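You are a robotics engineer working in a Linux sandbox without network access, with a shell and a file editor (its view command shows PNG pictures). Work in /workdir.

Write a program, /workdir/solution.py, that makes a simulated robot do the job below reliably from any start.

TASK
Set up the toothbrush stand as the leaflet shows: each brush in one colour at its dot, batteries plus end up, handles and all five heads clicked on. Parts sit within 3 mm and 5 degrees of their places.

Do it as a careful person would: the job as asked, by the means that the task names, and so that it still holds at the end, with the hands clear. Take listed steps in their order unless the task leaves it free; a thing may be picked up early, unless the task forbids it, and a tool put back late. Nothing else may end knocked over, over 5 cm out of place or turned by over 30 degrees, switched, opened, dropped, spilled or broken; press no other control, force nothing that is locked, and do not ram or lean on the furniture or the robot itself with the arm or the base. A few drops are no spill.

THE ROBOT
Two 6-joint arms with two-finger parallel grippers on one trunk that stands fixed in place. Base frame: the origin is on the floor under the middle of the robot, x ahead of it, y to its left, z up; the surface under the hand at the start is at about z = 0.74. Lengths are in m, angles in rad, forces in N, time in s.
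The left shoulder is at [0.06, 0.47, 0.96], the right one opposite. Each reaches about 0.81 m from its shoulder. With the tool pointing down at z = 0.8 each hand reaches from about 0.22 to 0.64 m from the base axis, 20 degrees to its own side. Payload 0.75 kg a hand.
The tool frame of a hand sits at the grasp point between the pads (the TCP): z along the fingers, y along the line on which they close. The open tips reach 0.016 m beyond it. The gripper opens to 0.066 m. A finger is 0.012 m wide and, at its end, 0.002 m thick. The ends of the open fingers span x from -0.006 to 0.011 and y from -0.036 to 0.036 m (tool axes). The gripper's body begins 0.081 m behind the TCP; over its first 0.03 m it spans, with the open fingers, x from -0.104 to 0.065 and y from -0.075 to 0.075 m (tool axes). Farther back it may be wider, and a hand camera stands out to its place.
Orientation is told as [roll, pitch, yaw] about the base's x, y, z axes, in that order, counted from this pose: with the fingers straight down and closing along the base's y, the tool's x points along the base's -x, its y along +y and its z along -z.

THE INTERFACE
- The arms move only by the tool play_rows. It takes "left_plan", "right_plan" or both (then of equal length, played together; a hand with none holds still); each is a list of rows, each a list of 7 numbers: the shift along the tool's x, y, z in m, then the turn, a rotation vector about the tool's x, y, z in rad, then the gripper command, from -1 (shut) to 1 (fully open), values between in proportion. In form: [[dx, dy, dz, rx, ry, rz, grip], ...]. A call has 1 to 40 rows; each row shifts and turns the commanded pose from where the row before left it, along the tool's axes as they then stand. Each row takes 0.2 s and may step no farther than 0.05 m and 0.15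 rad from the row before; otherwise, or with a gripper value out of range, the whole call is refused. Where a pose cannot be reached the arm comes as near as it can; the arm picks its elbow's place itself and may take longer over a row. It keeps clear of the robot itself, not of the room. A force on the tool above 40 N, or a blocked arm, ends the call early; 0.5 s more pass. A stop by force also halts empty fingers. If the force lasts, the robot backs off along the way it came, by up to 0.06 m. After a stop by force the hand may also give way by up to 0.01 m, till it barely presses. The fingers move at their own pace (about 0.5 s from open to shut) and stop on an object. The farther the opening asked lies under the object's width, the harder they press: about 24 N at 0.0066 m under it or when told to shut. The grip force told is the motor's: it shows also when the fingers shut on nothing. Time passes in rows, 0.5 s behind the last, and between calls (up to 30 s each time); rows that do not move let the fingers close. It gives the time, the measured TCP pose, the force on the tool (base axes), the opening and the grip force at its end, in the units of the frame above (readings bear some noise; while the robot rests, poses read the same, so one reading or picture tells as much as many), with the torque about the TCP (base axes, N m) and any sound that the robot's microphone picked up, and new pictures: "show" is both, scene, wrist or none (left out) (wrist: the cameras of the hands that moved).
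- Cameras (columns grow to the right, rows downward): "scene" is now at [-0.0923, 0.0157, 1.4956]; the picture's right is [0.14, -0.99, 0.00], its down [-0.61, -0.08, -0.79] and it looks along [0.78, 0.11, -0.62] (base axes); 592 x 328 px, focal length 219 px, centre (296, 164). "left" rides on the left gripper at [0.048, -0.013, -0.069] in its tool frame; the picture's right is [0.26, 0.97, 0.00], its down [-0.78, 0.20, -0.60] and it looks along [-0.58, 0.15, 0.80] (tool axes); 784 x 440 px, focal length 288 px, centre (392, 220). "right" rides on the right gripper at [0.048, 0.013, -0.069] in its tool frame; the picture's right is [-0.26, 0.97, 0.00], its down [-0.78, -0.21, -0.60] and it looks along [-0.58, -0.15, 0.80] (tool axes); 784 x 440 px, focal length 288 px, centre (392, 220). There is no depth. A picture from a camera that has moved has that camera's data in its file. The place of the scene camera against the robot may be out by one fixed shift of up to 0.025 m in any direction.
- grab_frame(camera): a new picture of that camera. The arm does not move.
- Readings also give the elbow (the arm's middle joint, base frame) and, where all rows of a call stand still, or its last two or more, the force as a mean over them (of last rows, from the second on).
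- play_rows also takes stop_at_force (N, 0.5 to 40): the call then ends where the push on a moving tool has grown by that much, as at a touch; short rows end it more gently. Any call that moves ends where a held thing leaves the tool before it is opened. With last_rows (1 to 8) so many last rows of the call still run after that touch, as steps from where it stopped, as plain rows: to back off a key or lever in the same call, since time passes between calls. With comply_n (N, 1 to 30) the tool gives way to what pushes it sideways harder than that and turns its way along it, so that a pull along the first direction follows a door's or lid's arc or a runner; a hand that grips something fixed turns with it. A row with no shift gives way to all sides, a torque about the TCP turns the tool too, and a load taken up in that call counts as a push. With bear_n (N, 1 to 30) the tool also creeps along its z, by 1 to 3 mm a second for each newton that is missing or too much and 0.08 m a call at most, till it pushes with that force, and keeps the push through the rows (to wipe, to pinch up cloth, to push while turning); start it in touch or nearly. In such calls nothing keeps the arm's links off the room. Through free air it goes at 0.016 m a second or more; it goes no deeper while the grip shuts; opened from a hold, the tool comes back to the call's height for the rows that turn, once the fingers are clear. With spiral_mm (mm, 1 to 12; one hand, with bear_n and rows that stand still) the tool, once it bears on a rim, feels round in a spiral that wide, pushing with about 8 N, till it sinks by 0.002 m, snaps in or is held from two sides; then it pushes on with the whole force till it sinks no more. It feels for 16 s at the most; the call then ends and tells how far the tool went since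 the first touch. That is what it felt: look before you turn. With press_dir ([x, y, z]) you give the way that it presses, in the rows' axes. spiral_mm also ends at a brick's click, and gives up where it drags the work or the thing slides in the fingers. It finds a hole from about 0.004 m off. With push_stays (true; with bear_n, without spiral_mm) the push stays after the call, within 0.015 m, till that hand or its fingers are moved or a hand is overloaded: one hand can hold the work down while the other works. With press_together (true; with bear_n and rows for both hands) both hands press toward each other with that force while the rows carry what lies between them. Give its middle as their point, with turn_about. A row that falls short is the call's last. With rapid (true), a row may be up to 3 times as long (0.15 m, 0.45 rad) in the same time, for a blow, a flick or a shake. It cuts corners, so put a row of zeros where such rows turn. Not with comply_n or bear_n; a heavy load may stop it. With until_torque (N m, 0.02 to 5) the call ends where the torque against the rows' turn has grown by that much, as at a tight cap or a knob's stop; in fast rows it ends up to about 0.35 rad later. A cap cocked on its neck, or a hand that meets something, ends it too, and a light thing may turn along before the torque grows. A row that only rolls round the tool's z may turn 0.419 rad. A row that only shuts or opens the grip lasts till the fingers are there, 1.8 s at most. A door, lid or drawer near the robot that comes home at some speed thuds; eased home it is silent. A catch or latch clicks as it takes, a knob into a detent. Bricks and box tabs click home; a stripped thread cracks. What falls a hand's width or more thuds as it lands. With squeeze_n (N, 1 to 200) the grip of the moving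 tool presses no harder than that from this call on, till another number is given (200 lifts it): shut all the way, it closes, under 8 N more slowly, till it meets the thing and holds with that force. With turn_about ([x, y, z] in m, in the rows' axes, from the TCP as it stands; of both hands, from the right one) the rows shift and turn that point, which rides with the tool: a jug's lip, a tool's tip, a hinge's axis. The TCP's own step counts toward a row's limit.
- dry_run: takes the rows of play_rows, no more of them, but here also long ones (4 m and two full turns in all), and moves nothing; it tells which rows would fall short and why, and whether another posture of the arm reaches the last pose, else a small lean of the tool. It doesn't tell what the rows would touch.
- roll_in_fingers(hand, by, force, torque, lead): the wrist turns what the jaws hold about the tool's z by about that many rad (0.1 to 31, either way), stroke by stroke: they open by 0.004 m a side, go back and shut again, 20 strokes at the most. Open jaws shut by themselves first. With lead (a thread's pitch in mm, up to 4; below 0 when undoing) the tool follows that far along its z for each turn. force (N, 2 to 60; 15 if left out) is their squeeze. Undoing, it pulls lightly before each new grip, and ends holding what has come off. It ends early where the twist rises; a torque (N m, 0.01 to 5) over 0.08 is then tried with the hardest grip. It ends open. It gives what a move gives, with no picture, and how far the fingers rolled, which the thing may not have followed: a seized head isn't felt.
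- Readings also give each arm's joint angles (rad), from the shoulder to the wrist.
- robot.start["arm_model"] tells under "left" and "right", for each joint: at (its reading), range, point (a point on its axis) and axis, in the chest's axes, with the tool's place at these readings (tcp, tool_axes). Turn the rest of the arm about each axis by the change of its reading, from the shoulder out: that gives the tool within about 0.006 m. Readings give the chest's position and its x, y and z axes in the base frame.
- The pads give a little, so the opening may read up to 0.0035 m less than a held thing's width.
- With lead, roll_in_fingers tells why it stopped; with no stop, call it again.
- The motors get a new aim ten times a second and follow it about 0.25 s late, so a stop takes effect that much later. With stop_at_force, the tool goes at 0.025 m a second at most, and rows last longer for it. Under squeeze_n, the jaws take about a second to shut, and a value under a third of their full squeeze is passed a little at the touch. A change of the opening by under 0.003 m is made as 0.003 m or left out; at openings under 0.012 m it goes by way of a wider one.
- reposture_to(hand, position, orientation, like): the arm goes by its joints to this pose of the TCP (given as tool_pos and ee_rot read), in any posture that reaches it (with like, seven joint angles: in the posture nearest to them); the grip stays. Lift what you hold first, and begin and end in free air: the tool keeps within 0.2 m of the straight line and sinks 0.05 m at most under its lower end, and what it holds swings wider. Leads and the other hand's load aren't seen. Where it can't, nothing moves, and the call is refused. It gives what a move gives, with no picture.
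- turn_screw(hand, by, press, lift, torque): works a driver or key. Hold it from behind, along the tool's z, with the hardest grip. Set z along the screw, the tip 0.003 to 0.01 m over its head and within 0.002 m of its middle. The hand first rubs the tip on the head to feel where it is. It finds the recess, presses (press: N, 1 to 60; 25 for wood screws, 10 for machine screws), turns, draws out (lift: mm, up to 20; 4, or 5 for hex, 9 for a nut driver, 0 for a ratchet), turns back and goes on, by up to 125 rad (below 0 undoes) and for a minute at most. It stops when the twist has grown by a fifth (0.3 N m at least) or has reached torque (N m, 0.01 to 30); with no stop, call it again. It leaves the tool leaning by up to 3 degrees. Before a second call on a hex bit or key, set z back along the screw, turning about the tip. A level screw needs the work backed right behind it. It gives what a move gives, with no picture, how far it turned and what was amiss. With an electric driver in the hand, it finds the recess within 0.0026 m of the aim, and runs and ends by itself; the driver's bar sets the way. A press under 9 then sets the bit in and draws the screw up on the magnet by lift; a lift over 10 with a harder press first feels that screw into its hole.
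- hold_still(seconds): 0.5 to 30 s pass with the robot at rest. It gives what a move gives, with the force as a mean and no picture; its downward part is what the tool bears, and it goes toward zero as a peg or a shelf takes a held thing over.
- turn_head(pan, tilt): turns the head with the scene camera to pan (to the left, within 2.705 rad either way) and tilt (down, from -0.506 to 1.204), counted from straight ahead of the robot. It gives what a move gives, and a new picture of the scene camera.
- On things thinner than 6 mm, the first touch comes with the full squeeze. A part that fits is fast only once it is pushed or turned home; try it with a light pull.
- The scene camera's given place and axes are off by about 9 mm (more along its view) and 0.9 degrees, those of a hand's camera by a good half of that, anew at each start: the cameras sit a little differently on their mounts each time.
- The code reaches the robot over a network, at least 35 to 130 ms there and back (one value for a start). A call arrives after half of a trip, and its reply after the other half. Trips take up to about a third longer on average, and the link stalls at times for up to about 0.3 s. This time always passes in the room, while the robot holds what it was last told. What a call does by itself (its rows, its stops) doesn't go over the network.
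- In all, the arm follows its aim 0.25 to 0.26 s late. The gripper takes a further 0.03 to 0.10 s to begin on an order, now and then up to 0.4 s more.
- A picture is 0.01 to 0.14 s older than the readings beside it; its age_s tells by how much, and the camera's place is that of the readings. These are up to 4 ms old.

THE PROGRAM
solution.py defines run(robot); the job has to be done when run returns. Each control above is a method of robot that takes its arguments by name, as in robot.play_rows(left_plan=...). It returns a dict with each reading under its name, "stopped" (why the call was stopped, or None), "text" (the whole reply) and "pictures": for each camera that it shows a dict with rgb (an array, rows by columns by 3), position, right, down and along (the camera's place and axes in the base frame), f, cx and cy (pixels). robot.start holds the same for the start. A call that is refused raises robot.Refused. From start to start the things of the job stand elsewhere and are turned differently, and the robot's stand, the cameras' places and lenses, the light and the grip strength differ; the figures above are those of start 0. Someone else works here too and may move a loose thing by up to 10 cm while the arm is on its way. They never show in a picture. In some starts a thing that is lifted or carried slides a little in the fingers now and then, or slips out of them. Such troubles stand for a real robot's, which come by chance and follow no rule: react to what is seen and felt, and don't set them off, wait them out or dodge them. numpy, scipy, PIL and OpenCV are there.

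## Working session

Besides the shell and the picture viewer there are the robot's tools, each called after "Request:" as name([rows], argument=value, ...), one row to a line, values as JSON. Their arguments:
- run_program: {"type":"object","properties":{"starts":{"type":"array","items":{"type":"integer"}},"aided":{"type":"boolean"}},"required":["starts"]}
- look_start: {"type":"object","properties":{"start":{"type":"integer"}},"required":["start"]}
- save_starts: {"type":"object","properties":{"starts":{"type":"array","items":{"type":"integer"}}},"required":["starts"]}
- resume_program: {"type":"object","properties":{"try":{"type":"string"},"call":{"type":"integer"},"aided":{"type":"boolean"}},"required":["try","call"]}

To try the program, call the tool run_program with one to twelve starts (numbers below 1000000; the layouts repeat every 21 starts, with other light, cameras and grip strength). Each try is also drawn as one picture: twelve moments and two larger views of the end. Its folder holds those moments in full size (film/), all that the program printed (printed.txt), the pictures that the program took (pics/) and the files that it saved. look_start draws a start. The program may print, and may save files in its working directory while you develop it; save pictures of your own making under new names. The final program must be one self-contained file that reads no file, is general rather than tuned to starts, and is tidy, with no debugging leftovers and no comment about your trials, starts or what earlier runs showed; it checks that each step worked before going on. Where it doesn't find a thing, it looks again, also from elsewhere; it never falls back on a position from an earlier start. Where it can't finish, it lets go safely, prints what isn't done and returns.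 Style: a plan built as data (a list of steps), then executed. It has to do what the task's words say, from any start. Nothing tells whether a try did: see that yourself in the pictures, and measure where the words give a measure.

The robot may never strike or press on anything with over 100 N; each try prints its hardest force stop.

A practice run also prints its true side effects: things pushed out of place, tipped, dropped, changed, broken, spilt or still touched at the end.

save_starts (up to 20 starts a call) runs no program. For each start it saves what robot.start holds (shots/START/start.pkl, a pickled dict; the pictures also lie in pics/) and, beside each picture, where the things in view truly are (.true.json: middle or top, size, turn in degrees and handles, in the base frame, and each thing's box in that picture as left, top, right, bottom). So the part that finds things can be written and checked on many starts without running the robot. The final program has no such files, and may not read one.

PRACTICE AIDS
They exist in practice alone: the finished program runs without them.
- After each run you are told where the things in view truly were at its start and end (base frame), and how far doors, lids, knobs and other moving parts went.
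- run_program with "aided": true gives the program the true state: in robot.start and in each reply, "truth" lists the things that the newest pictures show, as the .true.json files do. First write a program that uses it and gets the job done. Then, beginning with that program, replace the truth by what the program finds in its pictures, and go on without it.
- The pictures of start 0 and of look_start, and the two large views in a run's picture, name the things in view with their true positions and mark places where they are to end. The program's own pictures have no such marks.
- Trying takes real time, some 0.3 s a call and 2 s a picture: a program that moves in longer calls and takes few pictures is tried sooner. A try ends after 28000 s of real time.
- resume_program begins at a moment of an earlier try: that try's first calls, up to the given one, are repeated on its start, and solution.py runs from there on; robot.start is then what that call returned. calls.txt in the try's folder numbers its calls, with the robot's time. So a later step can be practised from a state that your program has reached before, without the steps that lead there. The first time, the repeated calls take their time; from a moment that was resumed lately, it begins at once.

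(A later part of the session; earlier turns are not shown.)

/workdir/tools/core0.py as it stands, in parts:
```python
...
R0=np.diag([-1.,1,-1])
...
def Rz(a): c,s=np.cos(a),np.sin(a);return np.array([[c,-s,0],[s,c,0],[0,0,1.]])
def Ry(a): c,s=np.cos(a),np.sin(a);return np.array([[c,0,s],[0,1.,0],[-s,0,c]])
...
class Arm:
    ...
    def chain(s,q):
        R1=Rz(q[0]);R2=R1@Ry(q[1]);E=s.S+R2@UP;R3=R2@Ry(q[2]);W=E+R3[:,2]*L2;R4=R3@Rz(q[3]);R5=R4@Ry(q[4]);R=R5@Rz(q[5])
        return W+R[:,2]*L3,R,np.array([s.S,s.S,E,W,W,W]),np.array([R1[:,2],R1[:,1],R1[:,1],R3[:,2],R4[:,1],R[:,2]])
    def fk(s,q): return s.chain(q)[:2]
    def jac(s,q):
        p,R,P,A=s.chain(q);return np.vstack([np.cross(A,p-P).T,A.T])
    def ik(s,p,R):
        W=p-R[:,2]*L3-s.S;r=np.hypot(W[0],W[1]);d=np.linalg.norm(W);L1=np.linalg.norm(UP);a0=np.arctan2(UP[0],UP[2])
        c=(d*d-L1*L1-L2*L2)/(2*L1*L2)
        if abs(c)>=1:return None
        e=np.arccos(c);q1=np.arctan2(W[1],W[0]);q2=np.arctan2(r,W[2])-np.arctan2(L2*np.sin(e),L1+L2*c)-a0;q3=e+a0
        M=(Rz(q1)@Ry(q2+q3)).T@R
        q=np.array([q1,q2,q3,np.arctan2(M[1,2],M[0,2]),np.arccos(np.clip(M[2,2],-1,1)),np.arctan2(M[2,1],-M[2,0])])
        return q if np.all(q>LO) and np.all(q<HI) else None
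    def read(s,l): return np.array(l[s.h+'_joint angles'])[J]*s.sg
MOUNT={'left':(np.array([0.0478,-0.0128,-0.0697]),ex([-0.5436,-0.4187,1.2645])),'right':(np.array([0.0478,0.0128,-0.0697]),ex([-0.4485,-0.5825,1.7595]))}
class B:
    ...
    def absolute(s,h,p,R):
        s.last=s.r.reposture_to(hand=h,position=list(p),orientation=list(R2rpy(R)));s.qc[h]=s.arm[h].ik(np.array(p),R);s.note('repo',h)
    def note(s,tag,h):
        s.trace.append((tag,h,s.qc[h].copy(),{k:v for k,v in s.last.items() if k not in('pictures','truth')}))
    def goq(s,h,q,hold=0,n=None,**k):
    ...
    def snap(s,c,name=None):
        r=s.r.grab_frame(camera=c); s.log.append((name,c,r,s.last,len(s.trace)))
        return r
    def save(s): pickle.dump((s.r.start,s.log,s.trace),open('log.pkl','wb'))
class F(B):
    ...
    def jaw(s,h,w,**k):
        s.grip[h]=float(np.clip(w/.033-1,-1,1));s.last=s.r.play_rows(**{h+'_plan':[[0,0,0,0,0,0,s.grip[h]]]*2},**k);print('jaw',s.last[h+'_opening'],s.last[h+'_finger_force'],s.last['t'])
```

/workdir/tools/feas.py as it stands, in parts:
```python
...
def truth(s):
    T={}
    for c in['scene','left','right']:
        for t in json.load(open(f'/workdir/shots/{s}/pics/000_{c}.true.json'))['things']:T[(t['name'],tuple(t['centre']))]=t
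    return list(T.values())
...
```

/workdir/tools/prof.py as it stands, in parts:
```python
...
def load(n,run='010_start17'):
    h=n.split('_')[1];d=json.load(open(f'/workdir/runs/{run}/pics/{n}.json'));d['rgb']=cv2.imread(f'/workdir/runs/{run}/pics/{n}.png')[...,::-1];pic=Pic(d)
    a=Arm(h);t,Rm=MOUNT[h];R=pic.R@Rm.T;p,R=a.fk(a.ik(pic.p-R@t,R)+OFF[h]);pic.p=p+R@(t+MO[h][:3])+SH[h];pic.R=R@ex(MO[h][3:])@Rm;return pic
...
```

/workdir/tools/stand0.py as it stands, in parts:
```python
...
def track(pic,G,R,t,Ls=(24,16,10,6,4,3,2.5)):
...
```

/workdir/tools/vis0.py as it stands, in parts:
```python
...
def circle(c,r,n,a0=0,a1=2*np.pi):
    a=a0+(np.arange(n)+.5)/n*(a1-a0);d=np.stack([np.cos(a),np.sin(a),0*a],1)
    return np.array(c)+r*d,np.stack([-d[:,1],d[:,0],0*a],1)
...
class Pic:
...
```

```bash
cd /workdir; ls view runs/004_start2/pics runs/010_start17/pics | head -150; cat tools/show.py tools/crop.py; cat tools/cal1.py
```

```text
runs/004_start2/pics:
000_left.json
000_left.png
000_right.json
000_right.png
000_scene.json
000_scene.png
003_left.json
003_left.png
006_left.json
006_left.png
008_left.json
008_left.png
010_left.json
010_left.png
012_left.json
012_left.png
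014_left.json
014_left.png
017_left.json
017_left.png
019_left.json
019_left.png
023_left.json
023_left.png
025_left.json
025_left.png
027_left.json
027_left.png
030_left.json
030_left.png
033_right.json
033_right.png
036_right.json
036_right.png
038_right.json
038_right.png

runs/010_start17/pics:
000_left.json
000_left.png
000_right.json
000_right.png
000_scene.json
000_scene.png
006_left.json
006_left.png
011_left.json
011_left.png
016_left.json
016_left.png
021_left.json
021_left.png
026_left.json
026_left.png
030_left.json
030_left.png
035_left.json
035_left.png
040_left.json
040_left.png
047_right.json
047_right.png
052_right.json
052_right.png
056_right.json
056_right.png
061_right.json
061_right.png
066_right.json
066_right.png
072_right.json
072_right.png
077_right.json
077_right.png
083_right.json
083_right.png
088_right.json
088_right.png
093_right.json
093_right.png
099_right.json
099_right.png

view:
D.pkl
D1.pkl
a.png
b.png
m0.png
m10.png
import cv2,numpy as np,sys
# show.py out cols scale files...
out,cols,sc=sys.argv[1],int(sys.argv[2]),float(sys.argv[3])
ims=[]
for f in sys.argv[4:]:
    im=cv2.imread(f)
    if 'scene' not in f and 'film' not in f and '/pics/' in f: im=im[::-1,::-1]
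    im=cv2.resize(im,None,fx=sc,fy=sc,interpolation=cv2.INTER_CUBIC if sc>1 else cv2.INTER_AREA)
    cv2.putText(im,f.split('/')[-1][:-4],(5,15),0,0.5,(0,255,255),1)
    ims.append(im)
H=max(i.shape[0] for i in ims);W=max(i.shape[1] for i in ims)
ims=[cv2.copyMakeBorder(i,0,H-i.shape[0],0,W-i.shape[1],0) for i in ims]
while len(ims)%cols: ims.append(np.zeros_like(ims[0]))
cv2.imwrite(out,np.vstack([np.hstack(ims[i:i+cols]) for i in range(0,len(ims),cols)]))
import cv2,numpy as np,sys
# crop.py out cols scale file:x0,y0,x1,y1 ... (coordinates in the upright picture)
out,cols,sc=sys.argv[1],int(sys.argv[2]),float(sys.argv[3])
ims=[]
for a in sys.argv[4:]:
    f,b=a.split(':');x0,y0,x1,y1=map(int,b.split(','))
    im=cv2.imread(f)
    if 'scene' not in f and '/pics/' in f: im=im[::-1,::-1]
    im=cv2.resize(im[y0:y1,x0:x1],None,fx=sc,fy=sc,interpolation=cv2.INTER_CUBIC)
    cv2.putText(im,f.split('/')[-1][:-4],(5,15),0,0.5,(0,255,255),1)
    ims.append(im)
H=max(i.shape[0] for i in ims);W=max(i.shape[1] for i in ims)
ims=[cv2.copyMakeBorder(i,0,H-i.shape[0],0,W-i.shape[1],0) for i in ims]
while len(ims)%cols: ims.append(np.zeros_like(ims[0]))
cv2.imwrite(out,np.vstack([np.hstack(ims[i:i+cols]) for i in range(0,len(ims),cols)]))
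from cal0 import *
good=[]
for k in range(4):
    DD=D[30*k:30*k+30];r=fit(DD,[],verbose=False)
    bad=np.abs(r[:,:3]).max(1)>8;print(k,np.where(bad)[0],r[bad][:,:3].round(0).tolist(),[(d['n'],round(d['rms'],2)) for d,b in zip(DD,bad) if b]);good.append([d for d,b in zip(DD,bad) if not b])
for feats in[[],TAU,TAU+DIR+SG]:
    print('-----')
    for DD in good:r=fit(DD,feats)
```

View /workdir/start0/pics/000_scene.png

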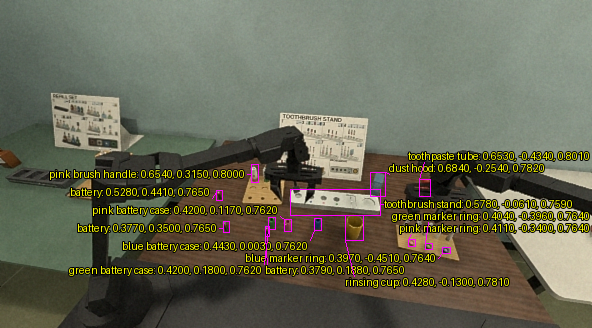

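```bash
cd /workdir; python tools/show.py view/a.png 3 0.6 runs/004_start2/pics/0{03,06,08,10,12,14,17,19,23}_left.png;  python tools/show.py view/b.png 3 0.65 runs/010_start17/pics/0{06,16,26,35,40}_left.png runs/010_start17/pics/0{47,56,66,77,83,88,99}_right.png
```

```text
(no output)
```

View /workdir/view/a.png

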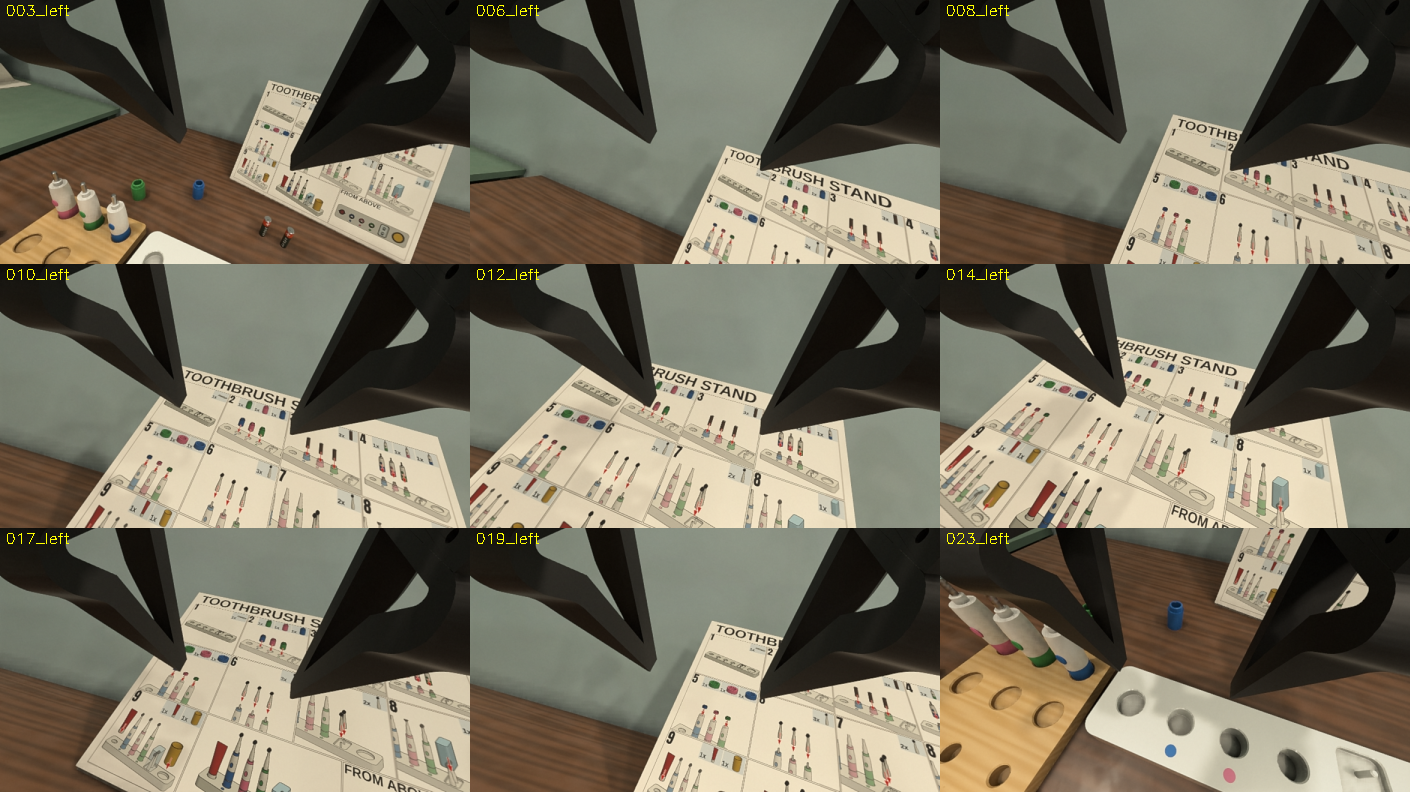

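View /workdir/view/b.png

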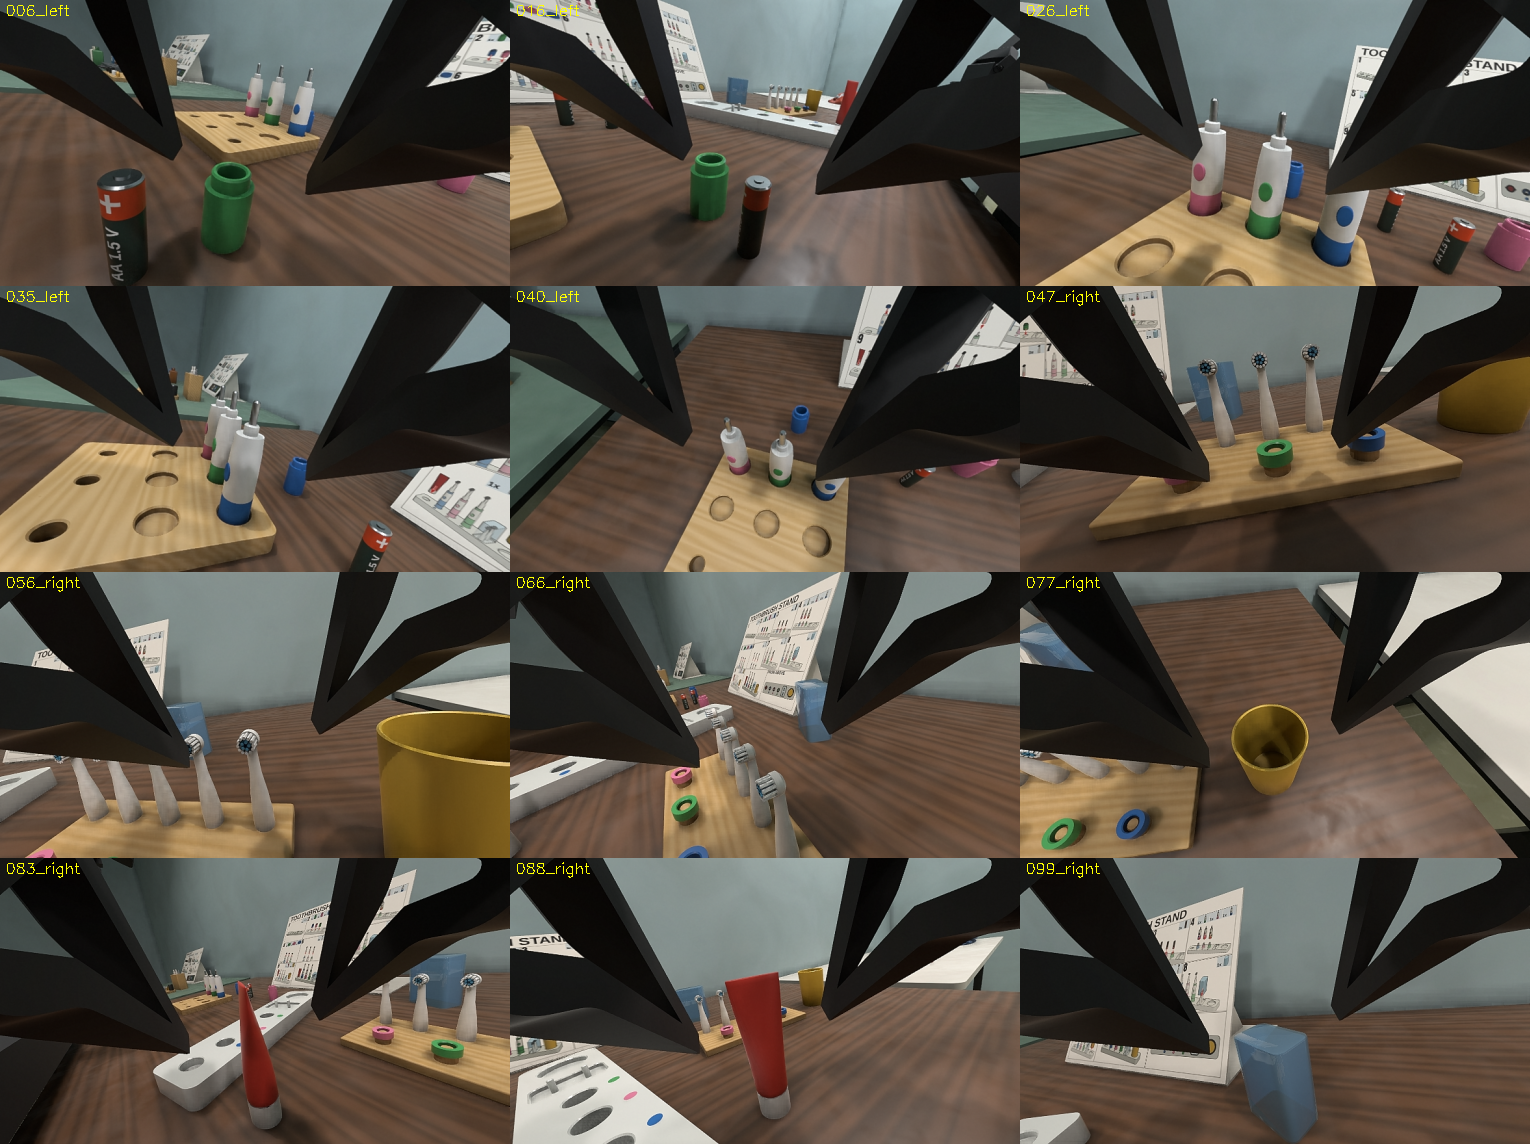

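```bash
cd /workdir/tools; cat > stiff.py <<'E'
from core0 import *
np.set_printoptions(precision=2,suppress=True,linewidth=170)
import glob
for run in['006_start17','006_start5','007_start17','008_start17','010_start17']:
    try: st,L,T=pickle.load(open(f'/workdir/runs/{run}/log.pkl','rb'))
    except Exception as e: print(run,e);continue
    for h in('left','right'):
        a=Arm(h);E=[];TA=[];G=[]
        for tag,hh,qc,l in T:
            if hh!=h or l['stopped']:continue
            q=a.read(l);Jm=a.jac(q);tau=Jm.T@np.r_[l[h+'_wrist_force'],l[h+'_wrist_torque']];E.append(qc-q);TA.append(tau)
            p,R,P,A=a.chain(q);G.append([[ -np.cross(x-P[j],[0,0,-1])@A[j] for x in (P[2],P[3],p)] for j in range(6)])
        if len(E)<10:continue
        E=np.array(E);TA=np.array(TA);G=np.array(G);print(run,h,len(E))
        for j in range(6):
            X=np.c_[E[:,j],np.ones(len(E))] if j in(0,5) else np.c_[E[:,j],np.ones(len(E)),G[:,j,{1:0,2:1}.get(j,2):]]
            c=np.linalg.lstsq(X,TA[:,j],rcond=None)[0];print('   ',j,c,'res',np.std(X@c-TA[:,j]).round(3),'tau sd',TA[:,j].std().round(3),'tau range',np.percentile(TA[:,j],[5,95]))
E
python stiff.py
```

```text
006_start17 left 32
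    0 [ 8.51 -0.  ] res 0.296 tau sd 0.297 tau range [-0.49  0.45]
    1 [  8.25   5.18 -19.54   8.24   8.41] res 0.326 tau sd 0.443 tau range [-0.25  1.18]
    2 [-140.32   -0.22   -3.15    4.36] res 0.943 tau sd 1.586 tau range [-1.98  2.14]
    3 [ 5.75 -0.01 -0.56] res 0.107 tau sd 0.109 tau range [-0.18  0.17]
    4 [95.64  0.26  1.66] res 0.95 tau sd 1.08 tau range [-1.43  1.62]
    5 [-1.18 -0.01] res 0.029 tau sd 0.029 tau range [-0.05  0.04]
006_start17 right 32
    0 [-39.3   -0.01] res 0.446 tau sd 0.461 tau range [-0.83  0.76]
    1 [ 5.21  0.32 -1.46 -1.06  1.28] res 0.507 tau sd 0.525 tau range [-0.42  1.25]
    2 [-137.26   -2.11    5.87   -6.31] res 0.828 tau sd 1.532 tau range [-1.91  2.11]
    3 [ 0.85 -0.01 -0.23] res 0.097 tau sd 0.097 tau range [-0.14  0.16]
    4 [100.82  -0.53  -9.66] res 1.069 tau sd 1.202 tau range [-1.59  1.78]
    5 [-0.36  0.  ] res 0.032 tau sd 0.032 tau range [-0.05  0.05]
006_start5 left 32
    0 [18.41 -0.16] res 0.369 tau sd 0.372 tau range [-0.74  0.35]
    1 [15.11  0.65 -4.9  -7.05  7.63] res 0.529 tau sd 0.648 tau range [-0.35  1.64]
    2 [-45.11 -30.48 -83.46 -18.09] res 1.392 tau sd 1.787 tau range [-2.24  2.39]
    3 [ 1.55  0.   -0.7 ] res 0.116 tau sd 0.119 tau range [-0.2   0.18]
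    4 [12.84  0.32 -0.66] res 1.318 tau sd 1.321 tau range [-1.57  1.96]
    5 [1.1 0. ] res 0.033 tau sd 0.033 tau range [-0.05  0.06]
006_start5 right 32
    0 [-43.4   -0.01] res 0.355 tau sd 0.368 tau range [-0.73  0.6 ]
    1 [  9.62   8.82 -30.83  18.4   10.19] res 0.57 tau sd 0.618 tau range [-0.79  1.12]
    2 [-24.48 -17.68 -52.33  -6.16] res 1.338 tau sd 1.501 tau range [-2.09  1.96]
    3 [ 1.19 -0.01 -0.37] res 0.111 tau sd 0.111 tau range [-0.19  0.17]
    4 [-29.82   0.53  11.21] res 1.17 tau sd 1.192 tau range [-1.65  1.68]
    5 [ 0.94 -0.01] res 0.03 tau sd 0.03 tau range [-0.05  0.04]
007_start17 left 15
    0 [4.92 0.17] res 0.455 tau sd 0.477 tau range [-0.23  0.89]
    1 [   4.64  -58.93  155.32 -438.01  254.89] res 1.967 tau sd 3.208 tau range [-3.18  3.79]
    2 [ -14.07  -19.6  -193.24  123.65] res 1.103 tau sd 2.523 tau range [-4.04  2.42]
    3 [1.22 0.   5.56] res 0.076 tau sd 0.076 tau range [-0.1   0.13]
    4 [22.82 -0.03 -8.67] res 1.122 tau sd 1.434 tau range [-2.69  1.68]
    5 [-0.92  0.01] res 0.191 tau sd 0.287 tau range [-0.36  0.07]
008_start17 [Errno 2] No such file or directory: '/workdir/runs/008_start17/log.pkl'
010_start17 [Errno 2] No such file or directory: '/workdir/runs/010_start17/log.pkl'
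```

```bash
cd /workdir/tools; cat > top.py <<'E'
import json,cv2,numpy as np
from core0 import *
def truth(s):
    T={}
    for c in['scene','left','right']:
        for t in json.load(open(f'/workdir/shots/{s}/pics/000_{c}.true.json'))['things']:T[(t['name'],tuple(t['centre']))]=t
    return list(T.values())
ims=[]
S=290
for s in range(20):
    im=np.full((int(.85*S),int(1.35*S),3),255,'u1');px=lambda p:(int((.75-p[1])*S),int((.9-p[0])*S))
    for y in(.47,-.47):
        cv2.circle(im,px((.06,y)),int(.58*S),(200,200,200),1);cv2.circle(im,px((.06,y)),int(.73*S),(230,200,200),1)
    for t in truth(s):
        c=np.array(t['centre'][:2]);R=Rz(np.radians(t['yaw']))[:2,:2];n=t['name']
        col=(0,0,0)
        for k,v in dict(pink=(200,100,255),green=(0,160,0),blue=(255,0,0),cup=(0,200,230),tube=(0,0,255),hood=(255,200,100)).items():
            if k in n:col=v
        P=[px(c+R@[a*t['size'][0]/2,b*t['size'][1]/2]) for a,b in[(1,1),(-1,1),(-1,-1),(1,-1)]]
        cv2.polylines(im,[np.array(P)],True,col,1) if t['size'][0]>.1 else cv2.fillPoly(im,[np.array(P)],col)
        if 'stand' in n:
            cv2.circle(im,px(c+R@[.146,0]),7,(0,200,230),1);cv2.circle(im,px(c+R@[-.157,0]),4,(0,0,255),1)
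            for x in(-.1,-.045,.01):cv2.circle(im,px(c+R@[x,0]),3,(0,0,0),1);cv2.circle(im,px(c+R@[x,-.029]),1,(0,0,0),1)
    cv2.putText(im,str(s),(5,20),0,.6,(0,0,0),1);cv2.rectangle(im,(0,0),im.shape[1::-1],(0,0,0),1);ims.append(im)
cv2.imwrite('/workdir/view/a.png',np.vstack([np.hstack(ims[i:i+4]) for i in range(0,20,4)]))
E
python top.py; python -c "
import json;print(json.load(open('/workdir/shots/3/pics/000_scene.true.json')))" | head -c 1800
```

```text
{'time_s': 0.0, 'things': [{'name': 'toothbrush stand', 'centre': [0.466, -0.113, 0.759], 'size': [0.38, 0.085, 0.039], 'yaw': -147.0, 'tilt': 0, 'foot_top_z': [0.74, 0.779], 'box': [247, 160, 332, 230]}, {'name': 'blue battery case', 'centre': [0.343, 0.251, 0.762], 'size': [0.026, 0.026, 0.044], 'yaw': 175.0, 'tilt': 0, 'foot_top_z': [0.74, 0.784], 'box': [175, 235, 187, 248]}, {'name': 'battery', 'centre': [0.664, 0.139, 0.765], 'size': [0.014, 0.014, 0.05], 'yaw': -43.0, 'tilt': 0, 'foot_top_z': [0.74, 0.79]}, {'name': 'blue marker ring', 'centre': [0.55, -0.527, 0.764], 'size': [0.022, 0.022, 0.008], 'yaw': 122.0, 'tilt': 0, 'foot_top_z': [0.76, 0.768]}, {'name': 'pink battery case', 'centre': [0.472, 0.4, 0.753], 'size': [0.026, 0.026, 0.044], 'yaw': -7.0, 'tilt': 90, 'foot_top_z': [0.737, 0.77], 'box': [131, 214, 148, 222]}, {'name': 'battery', 'centre': [0.755, 0.246, 0.765], 'size': [0.014, 0.014, 0.05], 'yaw': -49.0, 'tilt': 0, 'foot_top_z': [0.74, 0.79]}, {'name': 'pink marker ring', 'centre': [0.491, -0.432, 0.764], 'size': [0.022, 0.022, 0.008], 'yaw': 122.0, 'tilt': 0, 'foot_top_z': [0.76, 0.768]}, {'name': 'green battery case', 'centre': [0.57, 0.091, 0.762], 'size': [0.026, 0.026, 0.044], 'yaw': -51.0, 'tilt': 0, 'foot_top_z': [0.74, 0.784], 'box': [225, 174, 234, 185]}, {'name': 'battery', 'centre':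 [0.684, -0.202, 0.765], 'size': [0.014, 0.014, 0.05], 'yaw': 8.0, 'tilt': 0, 'foot_top_z': [0.74, 0.79], 'box': [294, 143, 297, 154]}, {'name': 'green marker ring', 'centre': [0.521, -0.48, 0.764], 'size': [0.022, 0.022, 0.008], 'yaw': 122.0, 'tilt': 0, 'foot_top_z': [0.76, 0.768]}, {'name': 'dust hood', 'centre': [0.764, -0.425, 0.782], 'size': [0.04, 0.066, 0.085], 'yaw': 106.0, 'tilt': 0, 'foot_top_z': [0.74, 0.825], 'box': [330, 116, 345, 139]}, {'name':
```

View /workdir/view/a.png

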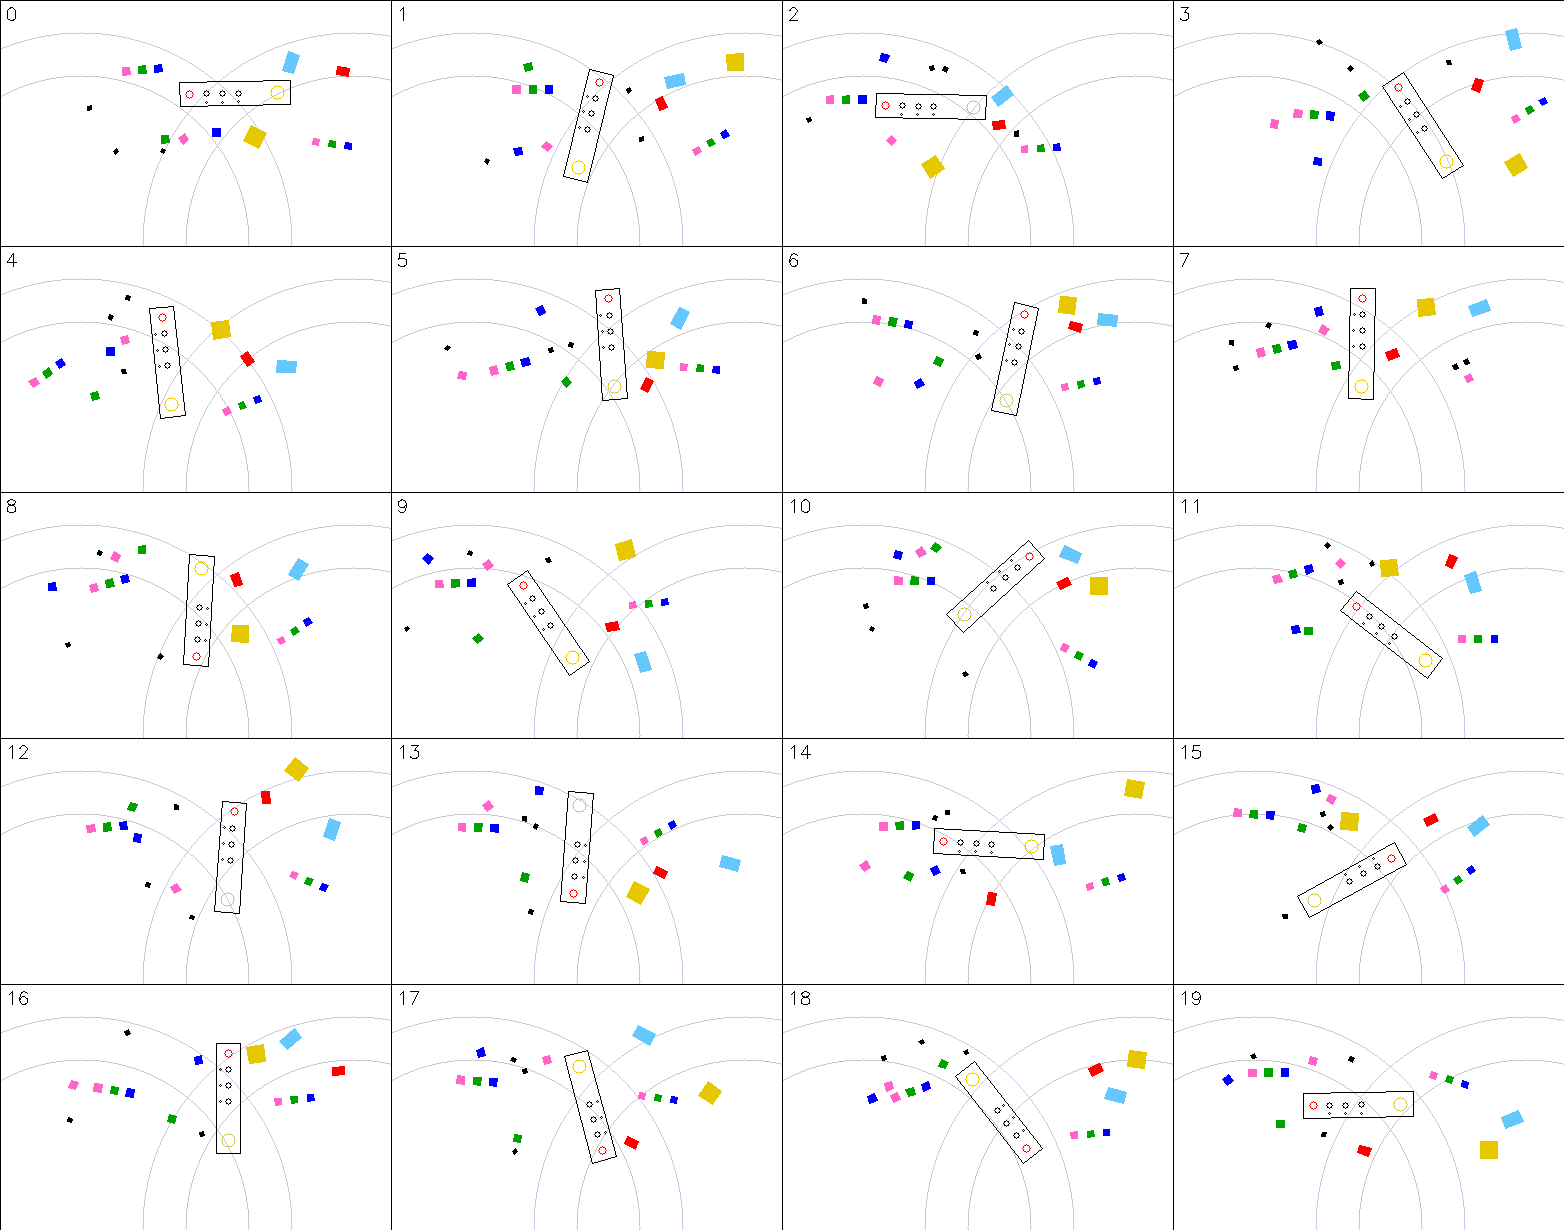

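```bash
cd /workdir; cat tools/core0.py > solution.py; cat >> solution.py <<'E'

OFF={'left':np.array([13.93,7.22,1.53,-25.42,14.93,33.08])*1e-3,'right':np.array([30.83,-3.47,-2.36,-75.26,-20.06,29.41])*1e-3}
def run(robot):
    b=F(robot,OFF);h='left';a=b.arm[h]
    try:
        R=Rz(np.radians(-39))@Ry(-np.radians(35))@R0
        b.absolute(h,[.40,.2,.95],R);b.jaw(h,0)
        def mv(p,R,tag,n=None,hold=1):
            b.goq(h,a.ik(np.array(p),R)-OFF[h],hold=hold,n=n);b.trace[-1]=(tag,)+b.trace[-1][1:]
        # repeatability, camera on the stand
        p=np.array([.43,.13,.85])
        for i in range(8):
            mv(p+[0,-.006,.03],R,'up');mv(p,R,'down%d'%(i//4),n=(3 if i<4 else 10));b.snap(h,'rep')
        for t in(1,3,10):
            b.last=robot.hold_still(seconds=t);b.note('hold',h);b.snap(h,'hold')
        for i in range(1,9):
            mv(p+[0,0,-.001*i],R,'stepz');b.snap(h,'stepz')
        for i in range(1,7):
            mv(p+[.0003*i,.0004*i,-.008],R,'stepy');b.snap(h,'stepy')
        for tilt in(35,0):
            R=Rz(np.radians(-39))@Ry(-np.radians(tilt))@R0
            p=np.array([.41,.19,.775]);mv(p+[0,0,.08],R,'free');mv(p,R,'free',n=6)
            for i in range(1,11):mv(p-[0,0,.006*i],R,'press',hold=2)
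            p=p-[0,0,.06]
            for d in([.63,.78,0],[.78,-.63,0]):
                for k in(1,2,3,2,1,0,-1,-2,-3,-2,-1,0):mv(p+np.array(d)*.008*k,R,'side',hold=2)
            for i in range(1,11):mv(p+[0,0,.006*i],R,'unload',hold=2)
            mv(p+[0,0,.15],R,'free')
    finally:b.save()
E
```

```text
(no output)
```

Request:
run_program(starts=[17], aided=true)

```text
start 17: the program crashed; ended at 61 s after 61 calls; force stops 0; side effects: none; picture: runs/011_start17/film.png
truly, at the start (base frame, m): toothbrush stand middle [0.476, 0.063, 0.759], turned 15.0 degrees; blue battery case middle [0.663, 0.44, 0.762], turned 19.0 degrees; battery middle [0.638, 0.327, 0.765], turned -121.0 degrees; blue marker ring middle [0.5, -0.226, 0.764], turned 82.0 degrees; pink battery case middle [0.638, 0.212, 0.762], turned -162.0 degrees; battery middle [0.6, 0.289, 0.765], turned 99.0 degrees; pink marker ring middle [0.514, -0.115, 0.764], turned 82.0 degrees; green battery case middle [0.367, 0.314, 0.762], turned -7.0 degrees; battery middle [0.322, 0.322, 0.765], turned -138.0 degrees; green marker ring middle [0.507, -0.17, 0.764], turned 82.0 degrees; dust hood middle [0.723, -0.123, 0.782], turned -29.0 degrees; rinsing cup middle [0.523, -0.351, 0.781], turned 145.0 degrees; toothpaste tube middle [0.352, -0.079, 0.801], turned 64.0 degrees; blue brush handle middle [0.561, 0.397, 0.8], turned -94.0 degrees; pink brush handle middle [0.569, 0.509, 0.8], turned -94.0 degrees; green brush handle middle [0.565, 0.453, 0.8], turned -94.0 degrees
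truly, at the end (base frame, m): toothbrush stand middle [0.476, 0.063, 0.759], turned 15.0 degrees; blue battery case middle [0.663, 0.44, 0.762], turned 19.0 degrees; blue marker ring middle [0.5, -0.226, 0.764], turned 82.0 degrees; pink battery case middle [0.638, 0.212, 0.762], turned -162.0 degrees; battery middle [0.6, 0.289, 0.765], turned 99.0 degrees; pink marker ring middle [0.514, -0.115, 0.764], turned 82.0 degrees; green battery case middle [0.367, 0.314, 0.762], turned -7.0 degrees; battery middle [0.322, 0.322, 0.765], turned -138.0 degrees; green marker ring middle [0.507, -0.17, 0.764], turned 82.0 degrees; dust hood middle [0.723, -0.123, 0.782], turned -29.0 degrees; rinsing cup middle [0.523, -0.351, 0.781], turned 145.0 degrees; toothpaste tube middle [0.352, -0.079, 0.801], turned 64.0 degrees; brush head middle [0.571, -0.098, 0.788], turned -98.0 degrees; brush head middle [0.566, -0.138, 0.788], turned -98.0 degrees; brush head middle [0.561, -0.178, 0.788], turned -98.0 degrees; brush head middle [0.556, -0.217, 0.788], turned -98.0 degrees
jaw 0.0 18.3 3.3
Traceback (most recent call last):
  File "solution.py", line 97, in run
    p=np.array([.41,.19,.775]);mv(p+[0,0,.08],R,'free');mv(p,R,'free',n=6)
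                                                        ~~^^^^^^^^^^^^^^^^
  File "solution.py", line 84, in mv
    b.goq(h,a.ik(np.array(p),R)-OFF[h],hold=hold,n=n);b.trace[-1]=(tag,)+b.trace[-1][1:]
            ~~~~~~~~~~~~~~~~~~~^~~~~~~
TypeError: unsupported operand type(s) for -: 'NoneType' and 'float'
```

```bash
cd /workdir/tools; cat > e11.py <<'E'
from stand0 import *
np.set_printoptions(precision=2,suppress=True,linewidth=190)
st,L,T=pickle.load(open('/workdir/runs/011_start17/log.pkl','rb'));a=Arm('left')
G=dict(hx=.19,hy=.0425,rc=.014,x0=-.1575,x1=-.1,x2=-.045,x3=.01,x4=.146,r0=.0153,r1=.0139,r4=.0268,dy=-.029,rd=.00525,hy0=0.)
c=np.array([.476,.063,.767]);Rs=Rz(np.radians(15));R=None
off=np.array([13.93,7.22,1.53,-25.42,14.93,33.08])*1e-3
for n,cam,r,l,k in L:
    pic=Pic(r['pictures'][cam]);q=a.read(l);p,Rt=a.fk(q+off);mt,mR=MOUNT['left'];mt=mt+np.array([-2.41,-5.92,4.3])*1e-3
    if R is None:R=(Rt@mR).T@Rs;t=(Rt@mR).T@(c-p-Rt@mt);R,t,*_=track(pic,G,R,t)
    R,t,H,e,nn,ok,res,kind=track(pic,G,R,t,(10,6,4,3,2.5,2.5))
    cR=Rs@R.T;cp=c-cR@t;tcp=cp-cR@mR.T@mt
    print(T[k-1][0].ljust(6),'vis',tcp*1e3,'fk',p*1e3,'e',(T[k-1][2]-q)*1e3,round(np.median(abs(res[ok])),2))
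for tag,h,qc,l in T:
    if tag in('free','press','side','unload'):
        q=a.read(l);print(tag.ljust(6),'e',((qc-q)*1e3).round(0),'tau',a.jac(q).T@np.r_[l['left_wrist_force'],l['left_wrist_torque']],'F',l['left_wrist_force'],(a.fk(q+off)[0]*1e3).round(1))
E
python e11.py
```

```text
down0  vis [430.7  128.09 849.86] fk [427.62 128.72 847.73] e [  6.46  -4.81   4.32  -4.01 -12.16   8.13] 0.34
down0  vis [430.19 128.45 849.26] fk [427.2  128.89 847.26] e [  6.46  -4.81   2.32  -2.01 -10.16   5.13] 0.39
down0  vis [430.61 128.63 849.44] fk [427.88 129.63 847.26] e [  4.46  -4.81   2.32  -2.01 -10.16   3.13] 0.34
down0  vis [430.41 128.76 849.66] fk [427.31 130.11 846.59] e [  4.46  -4.81   0.32  -1.01 -10.16   1.13] 0.36
down1  vis [430.89 128.75 848.94] fk [427.94 129.39 846.97] e [ 4.46 -5.81  2.32 -1.01 -8.16  1.13] 0.37
down1  vis [431.2  129.39 849.1 ] fk [428.62 130.13 846.97] e [ 2.46 -5.81  2.32 -1.01 -8.16  1.13] 0.37
down1  vis [430.44 129.31 849.9 ] fk [428.01 130.58 847.56] e [  2.46  -2.81   0.32   2.99 -10.16  -1.87] 0.32
down1  vis [430.99 129.75 848.75] fk [427.94 130.53 846.28] e [ 2.46 -5.81  0.32  2.99 -8.16 -1.87] 0.37
hold   vis [430.94 129.98 848.49] fk [427.94 130.53 846.28] e [ 2.46 -5.81  0.32  2.99 -8.16 -1.87] 0.37
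hold   vis [430.41 130.2  847.33] fk [428.2  130.87 846.16] e [ 1.46 -5.81 -0.68  2.99 -6.16 -1.87] 0.38
hold   vis [430.01 131.28 845.99] fk [427.03 132.11 843.85] e [ 1.46 -7.81 -4.68  0.99 -6.16 -1.87] 0.39
stepz  vis [430.21 131.23 845.87] fk [427.3 132.1 844. ] e [ 1.46 -5.57 -4.09 -1.4  -7.93  2.46] 0.42
stepz  vis [430.29 131.12 844.9 ] fk [427.39 131.91 842.44] e [ 1.46 -7.32 -3.51 -0.73 -6.69  1.72] 0.4
stepz  vis [430.44 131.14 844.24] fk [427.55 131.76 842.17] e [ 1.46 -6.07 -2.95  0.   -7.45 -0.08] 0.37
stepz  vis [430.54 131.1  843.47] fk [427.5  131.81 841.29] e [ 1.46 -5.81 -2.39  1.81 -9.2   1.05] 0.36
stepz  vis [430.59 130.9  842.74] fk [427.65 131.79 840.53] e [ 1.46 -5.54 -1.85  0.68 -9.94  0.12] 0.35
stepz  vis [430.67 130.89 841.92] fk [427.89 131.43 839.98] e [ 1.46 -5.26 -1.32  1.62 -8.68  0.11] 0.36
stepz  vis [430.92 130.8  840.6 ] fk [427.89 131.54 837.83] e [ 1.46 -7.97 -0.8  -0.36 -8.41  2.02] 0.38
stepz  vis [430.88 130.72 839.39] fk [427.98 131.5  837.07] e [ 1.46 -7.68 -0.29 -0.27 -9.14  0.86] 0.39
stepy  vis [431.11 130.76 839.59] fk [428.15 131.21 837.28] e [ 2.74 -7.82 -0.03 -3.64 -7.46  5.21] 0.4
stepy  vis [430.95 130.76 839.34] fk [428.15 131.21 837.28] e [ 4.02 -7.96  0.21 -7.02 -7.77  9.56] 0.43
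stepy  vis [430.95 130.95 839.1 ] fk [428.12 132.34 836.6 ] e [ 3.3  -8.1  -1.54 -5.42 -8.09  6.93] 0.37
stepy  vis [431.83 131.63 839.33] fk [428.79 132.86 836.68] e [ 2.58 -8.24 -1.3  -5.83 -7.39  6.32] 0.4
stepy  vis [431.94 131.9  839.03] fk [428.59 132.71 836.64] e [ 3.86 -8.37 -1.06 -3.25 -7.69  5.72] 0.39
stepy  vis [432.62 132.69 839.14] fk [429.6  133.54 836.34] e [ 2.14 -9.5  -0.82 -3.69 -5.99  4.13] 0.41
free   e [  2. -28.   8.   9. -14.  -7.] tau [ 0.11  0.75 -0.94  0.08 -0.39  0.07] F [4.0, -2.8, -2.6] [407.2 190.4 843.5]
```

```bash
cd /workdir; cat tools/core0.py > solution.py; cat >> solution.py <<'E'

OFF={'left':np.array([13.93,7.22,1.53,-25.42,14.93,33.08])*1e-3,'right':np.array([30.83,-3.47,-2.36,-75.26,-20.06,29.41])*1e-3}
def run(robot):
    b=F(robot,OFF);h='left';a=b.arm[h]
    try:
        R=Rz(np.radians(-39))@Ry(-np.radians(10))@R0
        b.absolute(h,[.40,.2,.95],R);b.jaw(h,0)
        def mv(p,R,tag,n=None,hold=1):
            b.goq(h,a.ik(np.array(p),R)-OFF[h],hold=hold,n=n);b.trace[-1]=(tag,)+b.trace[-1][1:]
        for tilt,az,p in((0,-39,[.42,.19,.765]),(25,0,[.53,.21,.765])):
            R=Rz(np.radians(az))@Ry(-np.radians(tilt))@R0
            p=np.array(p);mv(p+[0,0,.08],R,'free');mv(p,R,'free',n=6)
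            for i in range(1,10):mv(p-[0,0,.006*i],R,'press',hold=2)
            p=p-[0,0,.054]
            for d in([.63,.78,0],[.78,-.63,0]):
                for k in(1,2,3,1,-1,-2,-3,-1,0):mv(p+np.array(d)*.008*k,R,'side',hold=2)
            for i in range(1,10):mv(p+[0,0,.006*i],R,'unload',hold=2)
            mv(p+[0,0,.15],R,'free')
    finally:b.save()
E
cat > tools/e12.py <<'E'
from core0 import *
import sys
np.set_printoptions(precision=1,suppress=True,linewidth=190)
st,L,T=pickle.load(open('/workdir/runs/012_start17/log.pkl','rb'));a=Arm('left')
off=np.array([13.93,7.22,1.53,-25.42,14.93,33.08])*1e-3
E=[];U=[]
for i,(tag,h,qc,l) in enumerate(T):
    if tag in('free','press','side','unload'):
        q=a.read(l);tau=a.jac(q).T@np.r_[l['left_wrist_force'],l['left_wrist_torque']];E.append(qc-q);U.append(tau)
        if i<42:print(tag[:4],((qc-q)*1e3).round(0).astype(int),tau,l['left_wrist_force'],(a.fk(q+off)[0]*1e3).round(1))
E=np.array(E);U=np.array(U)
for j in range(6):c=np.polyfit(E[:,j],U[:,j],1);print(j,c,np.std(np.polyval(c,E[:,j])-U[:,j]),E[:,j].std())
E
```

```text
(no output)
```

Request:
run_program(starts=[17], aided=true)

```text
start 17: the program ran to its end; ended at 97 s after 80 calls; force stops 2, the hardest at 46 N; side effects: none; picture: runs/012_start17/film.png
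truly, at the start (base frame, m): toothbrush stand middle [0.476, 0.063, 0.759], turned 15.0 degrees; blue battery case middle [0.663, 0.44, 0.762], turned 19.0 degrees; battery middle [0.638, 0.327, 0.765], turned -121.0 degrees; blue marker ring middle [0.5, -0.226, 0.764], turned 82.0 degrees; pink battery case middle [0.638, 0.212, 0.762], turned -162.0 degrees; battery middle [0.6, 0.289, 0.765], turned 99.0 degrees; pink marker ring middle [0.514, -0.115, 0.764], turned 82.0 degrees; green battery case middle [0.367, 0.314, 0.762], turned -7.0 degrees; battery middle [0.322, 0.322, 0.765], turned -138.0 degrees; green marker ring middle [0.507, -0.17, 0.764], turned 82.0 degrees; dust hood middle [0.723, -0.123, 0.782], turned -29.0 degrees; rinsing cup middle [0.523, -0.351, 0.781], turned 145.0 degrees; toothpaste tube middle [0.352, -0.079, 0.801], turned 64.0 degrees; blue brush handle middle [0.561, 0.397, 0.8], turned -94.0 degrees; pink brush handle middle [0.569, 0.509, 0.8], turned -94.0 degrees; green brush handle middle [0.565, 0.453, 0.8], turned -94.0 degrees
truly, at the end (base frame, m): toothbrush stand middle [0.476, 0.063, 0.759], turned 15.0 degrees; blue battery case middle [0.663, 0.44, 0.762], turned 19.0 degrees; battery middle [0.638, 0.327, 0.765], turned -121.0 degrees; blue marker ring middle [0.5, -0.226, 0.764], turned 82.0 degrees; pink battery case middle [0.638, 0.212, 0.762], turned -162.0 degrees; battery middle [0.6, 0.289, 0.765], turned 99.0 degrees; pink marker ring middle [0.514, -0.115, 0.764], turned 82.0 degrees; green battery case middle [0.367, 0.314, 0.762], turned -7.0 degrees; battery middle [0.322, 0.322, 0.765], turned -138.0 degrees; green marker ring middle [0.507, -0.17, 0.764], turned 82.0 degrees; dust hood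 middle [0.723, -0.123, 0.782], turned -29.0 degrees; rinsing cup middle [0.523, -0.351, 0.781], turned 145.0 degrees; toothpaste tube middle [0.352, -0.079, 0.801], turned 64.0 degrees; blue brush handle middle [0.561, 0.397, 0.8], turned -94.0 degrees; pink brush handle middle [0.569, 0.509, 0.8], turned -94.0 degrees; green brush handle middle [0.565, 0.453, 0.8], turned -94.0 degrees
jaw 0.0 18.2 2.7
STOP stopped in row 3 (left hand): the force on the tool passed its limit at 42 N (the readings are from after the stop); the commanded pose is now the measured one
STOP stopped in row 3 (left hand): the force on the tool passed its limit at 46 N (the readings are from after the stop); the commanded pose is now the measured one
```

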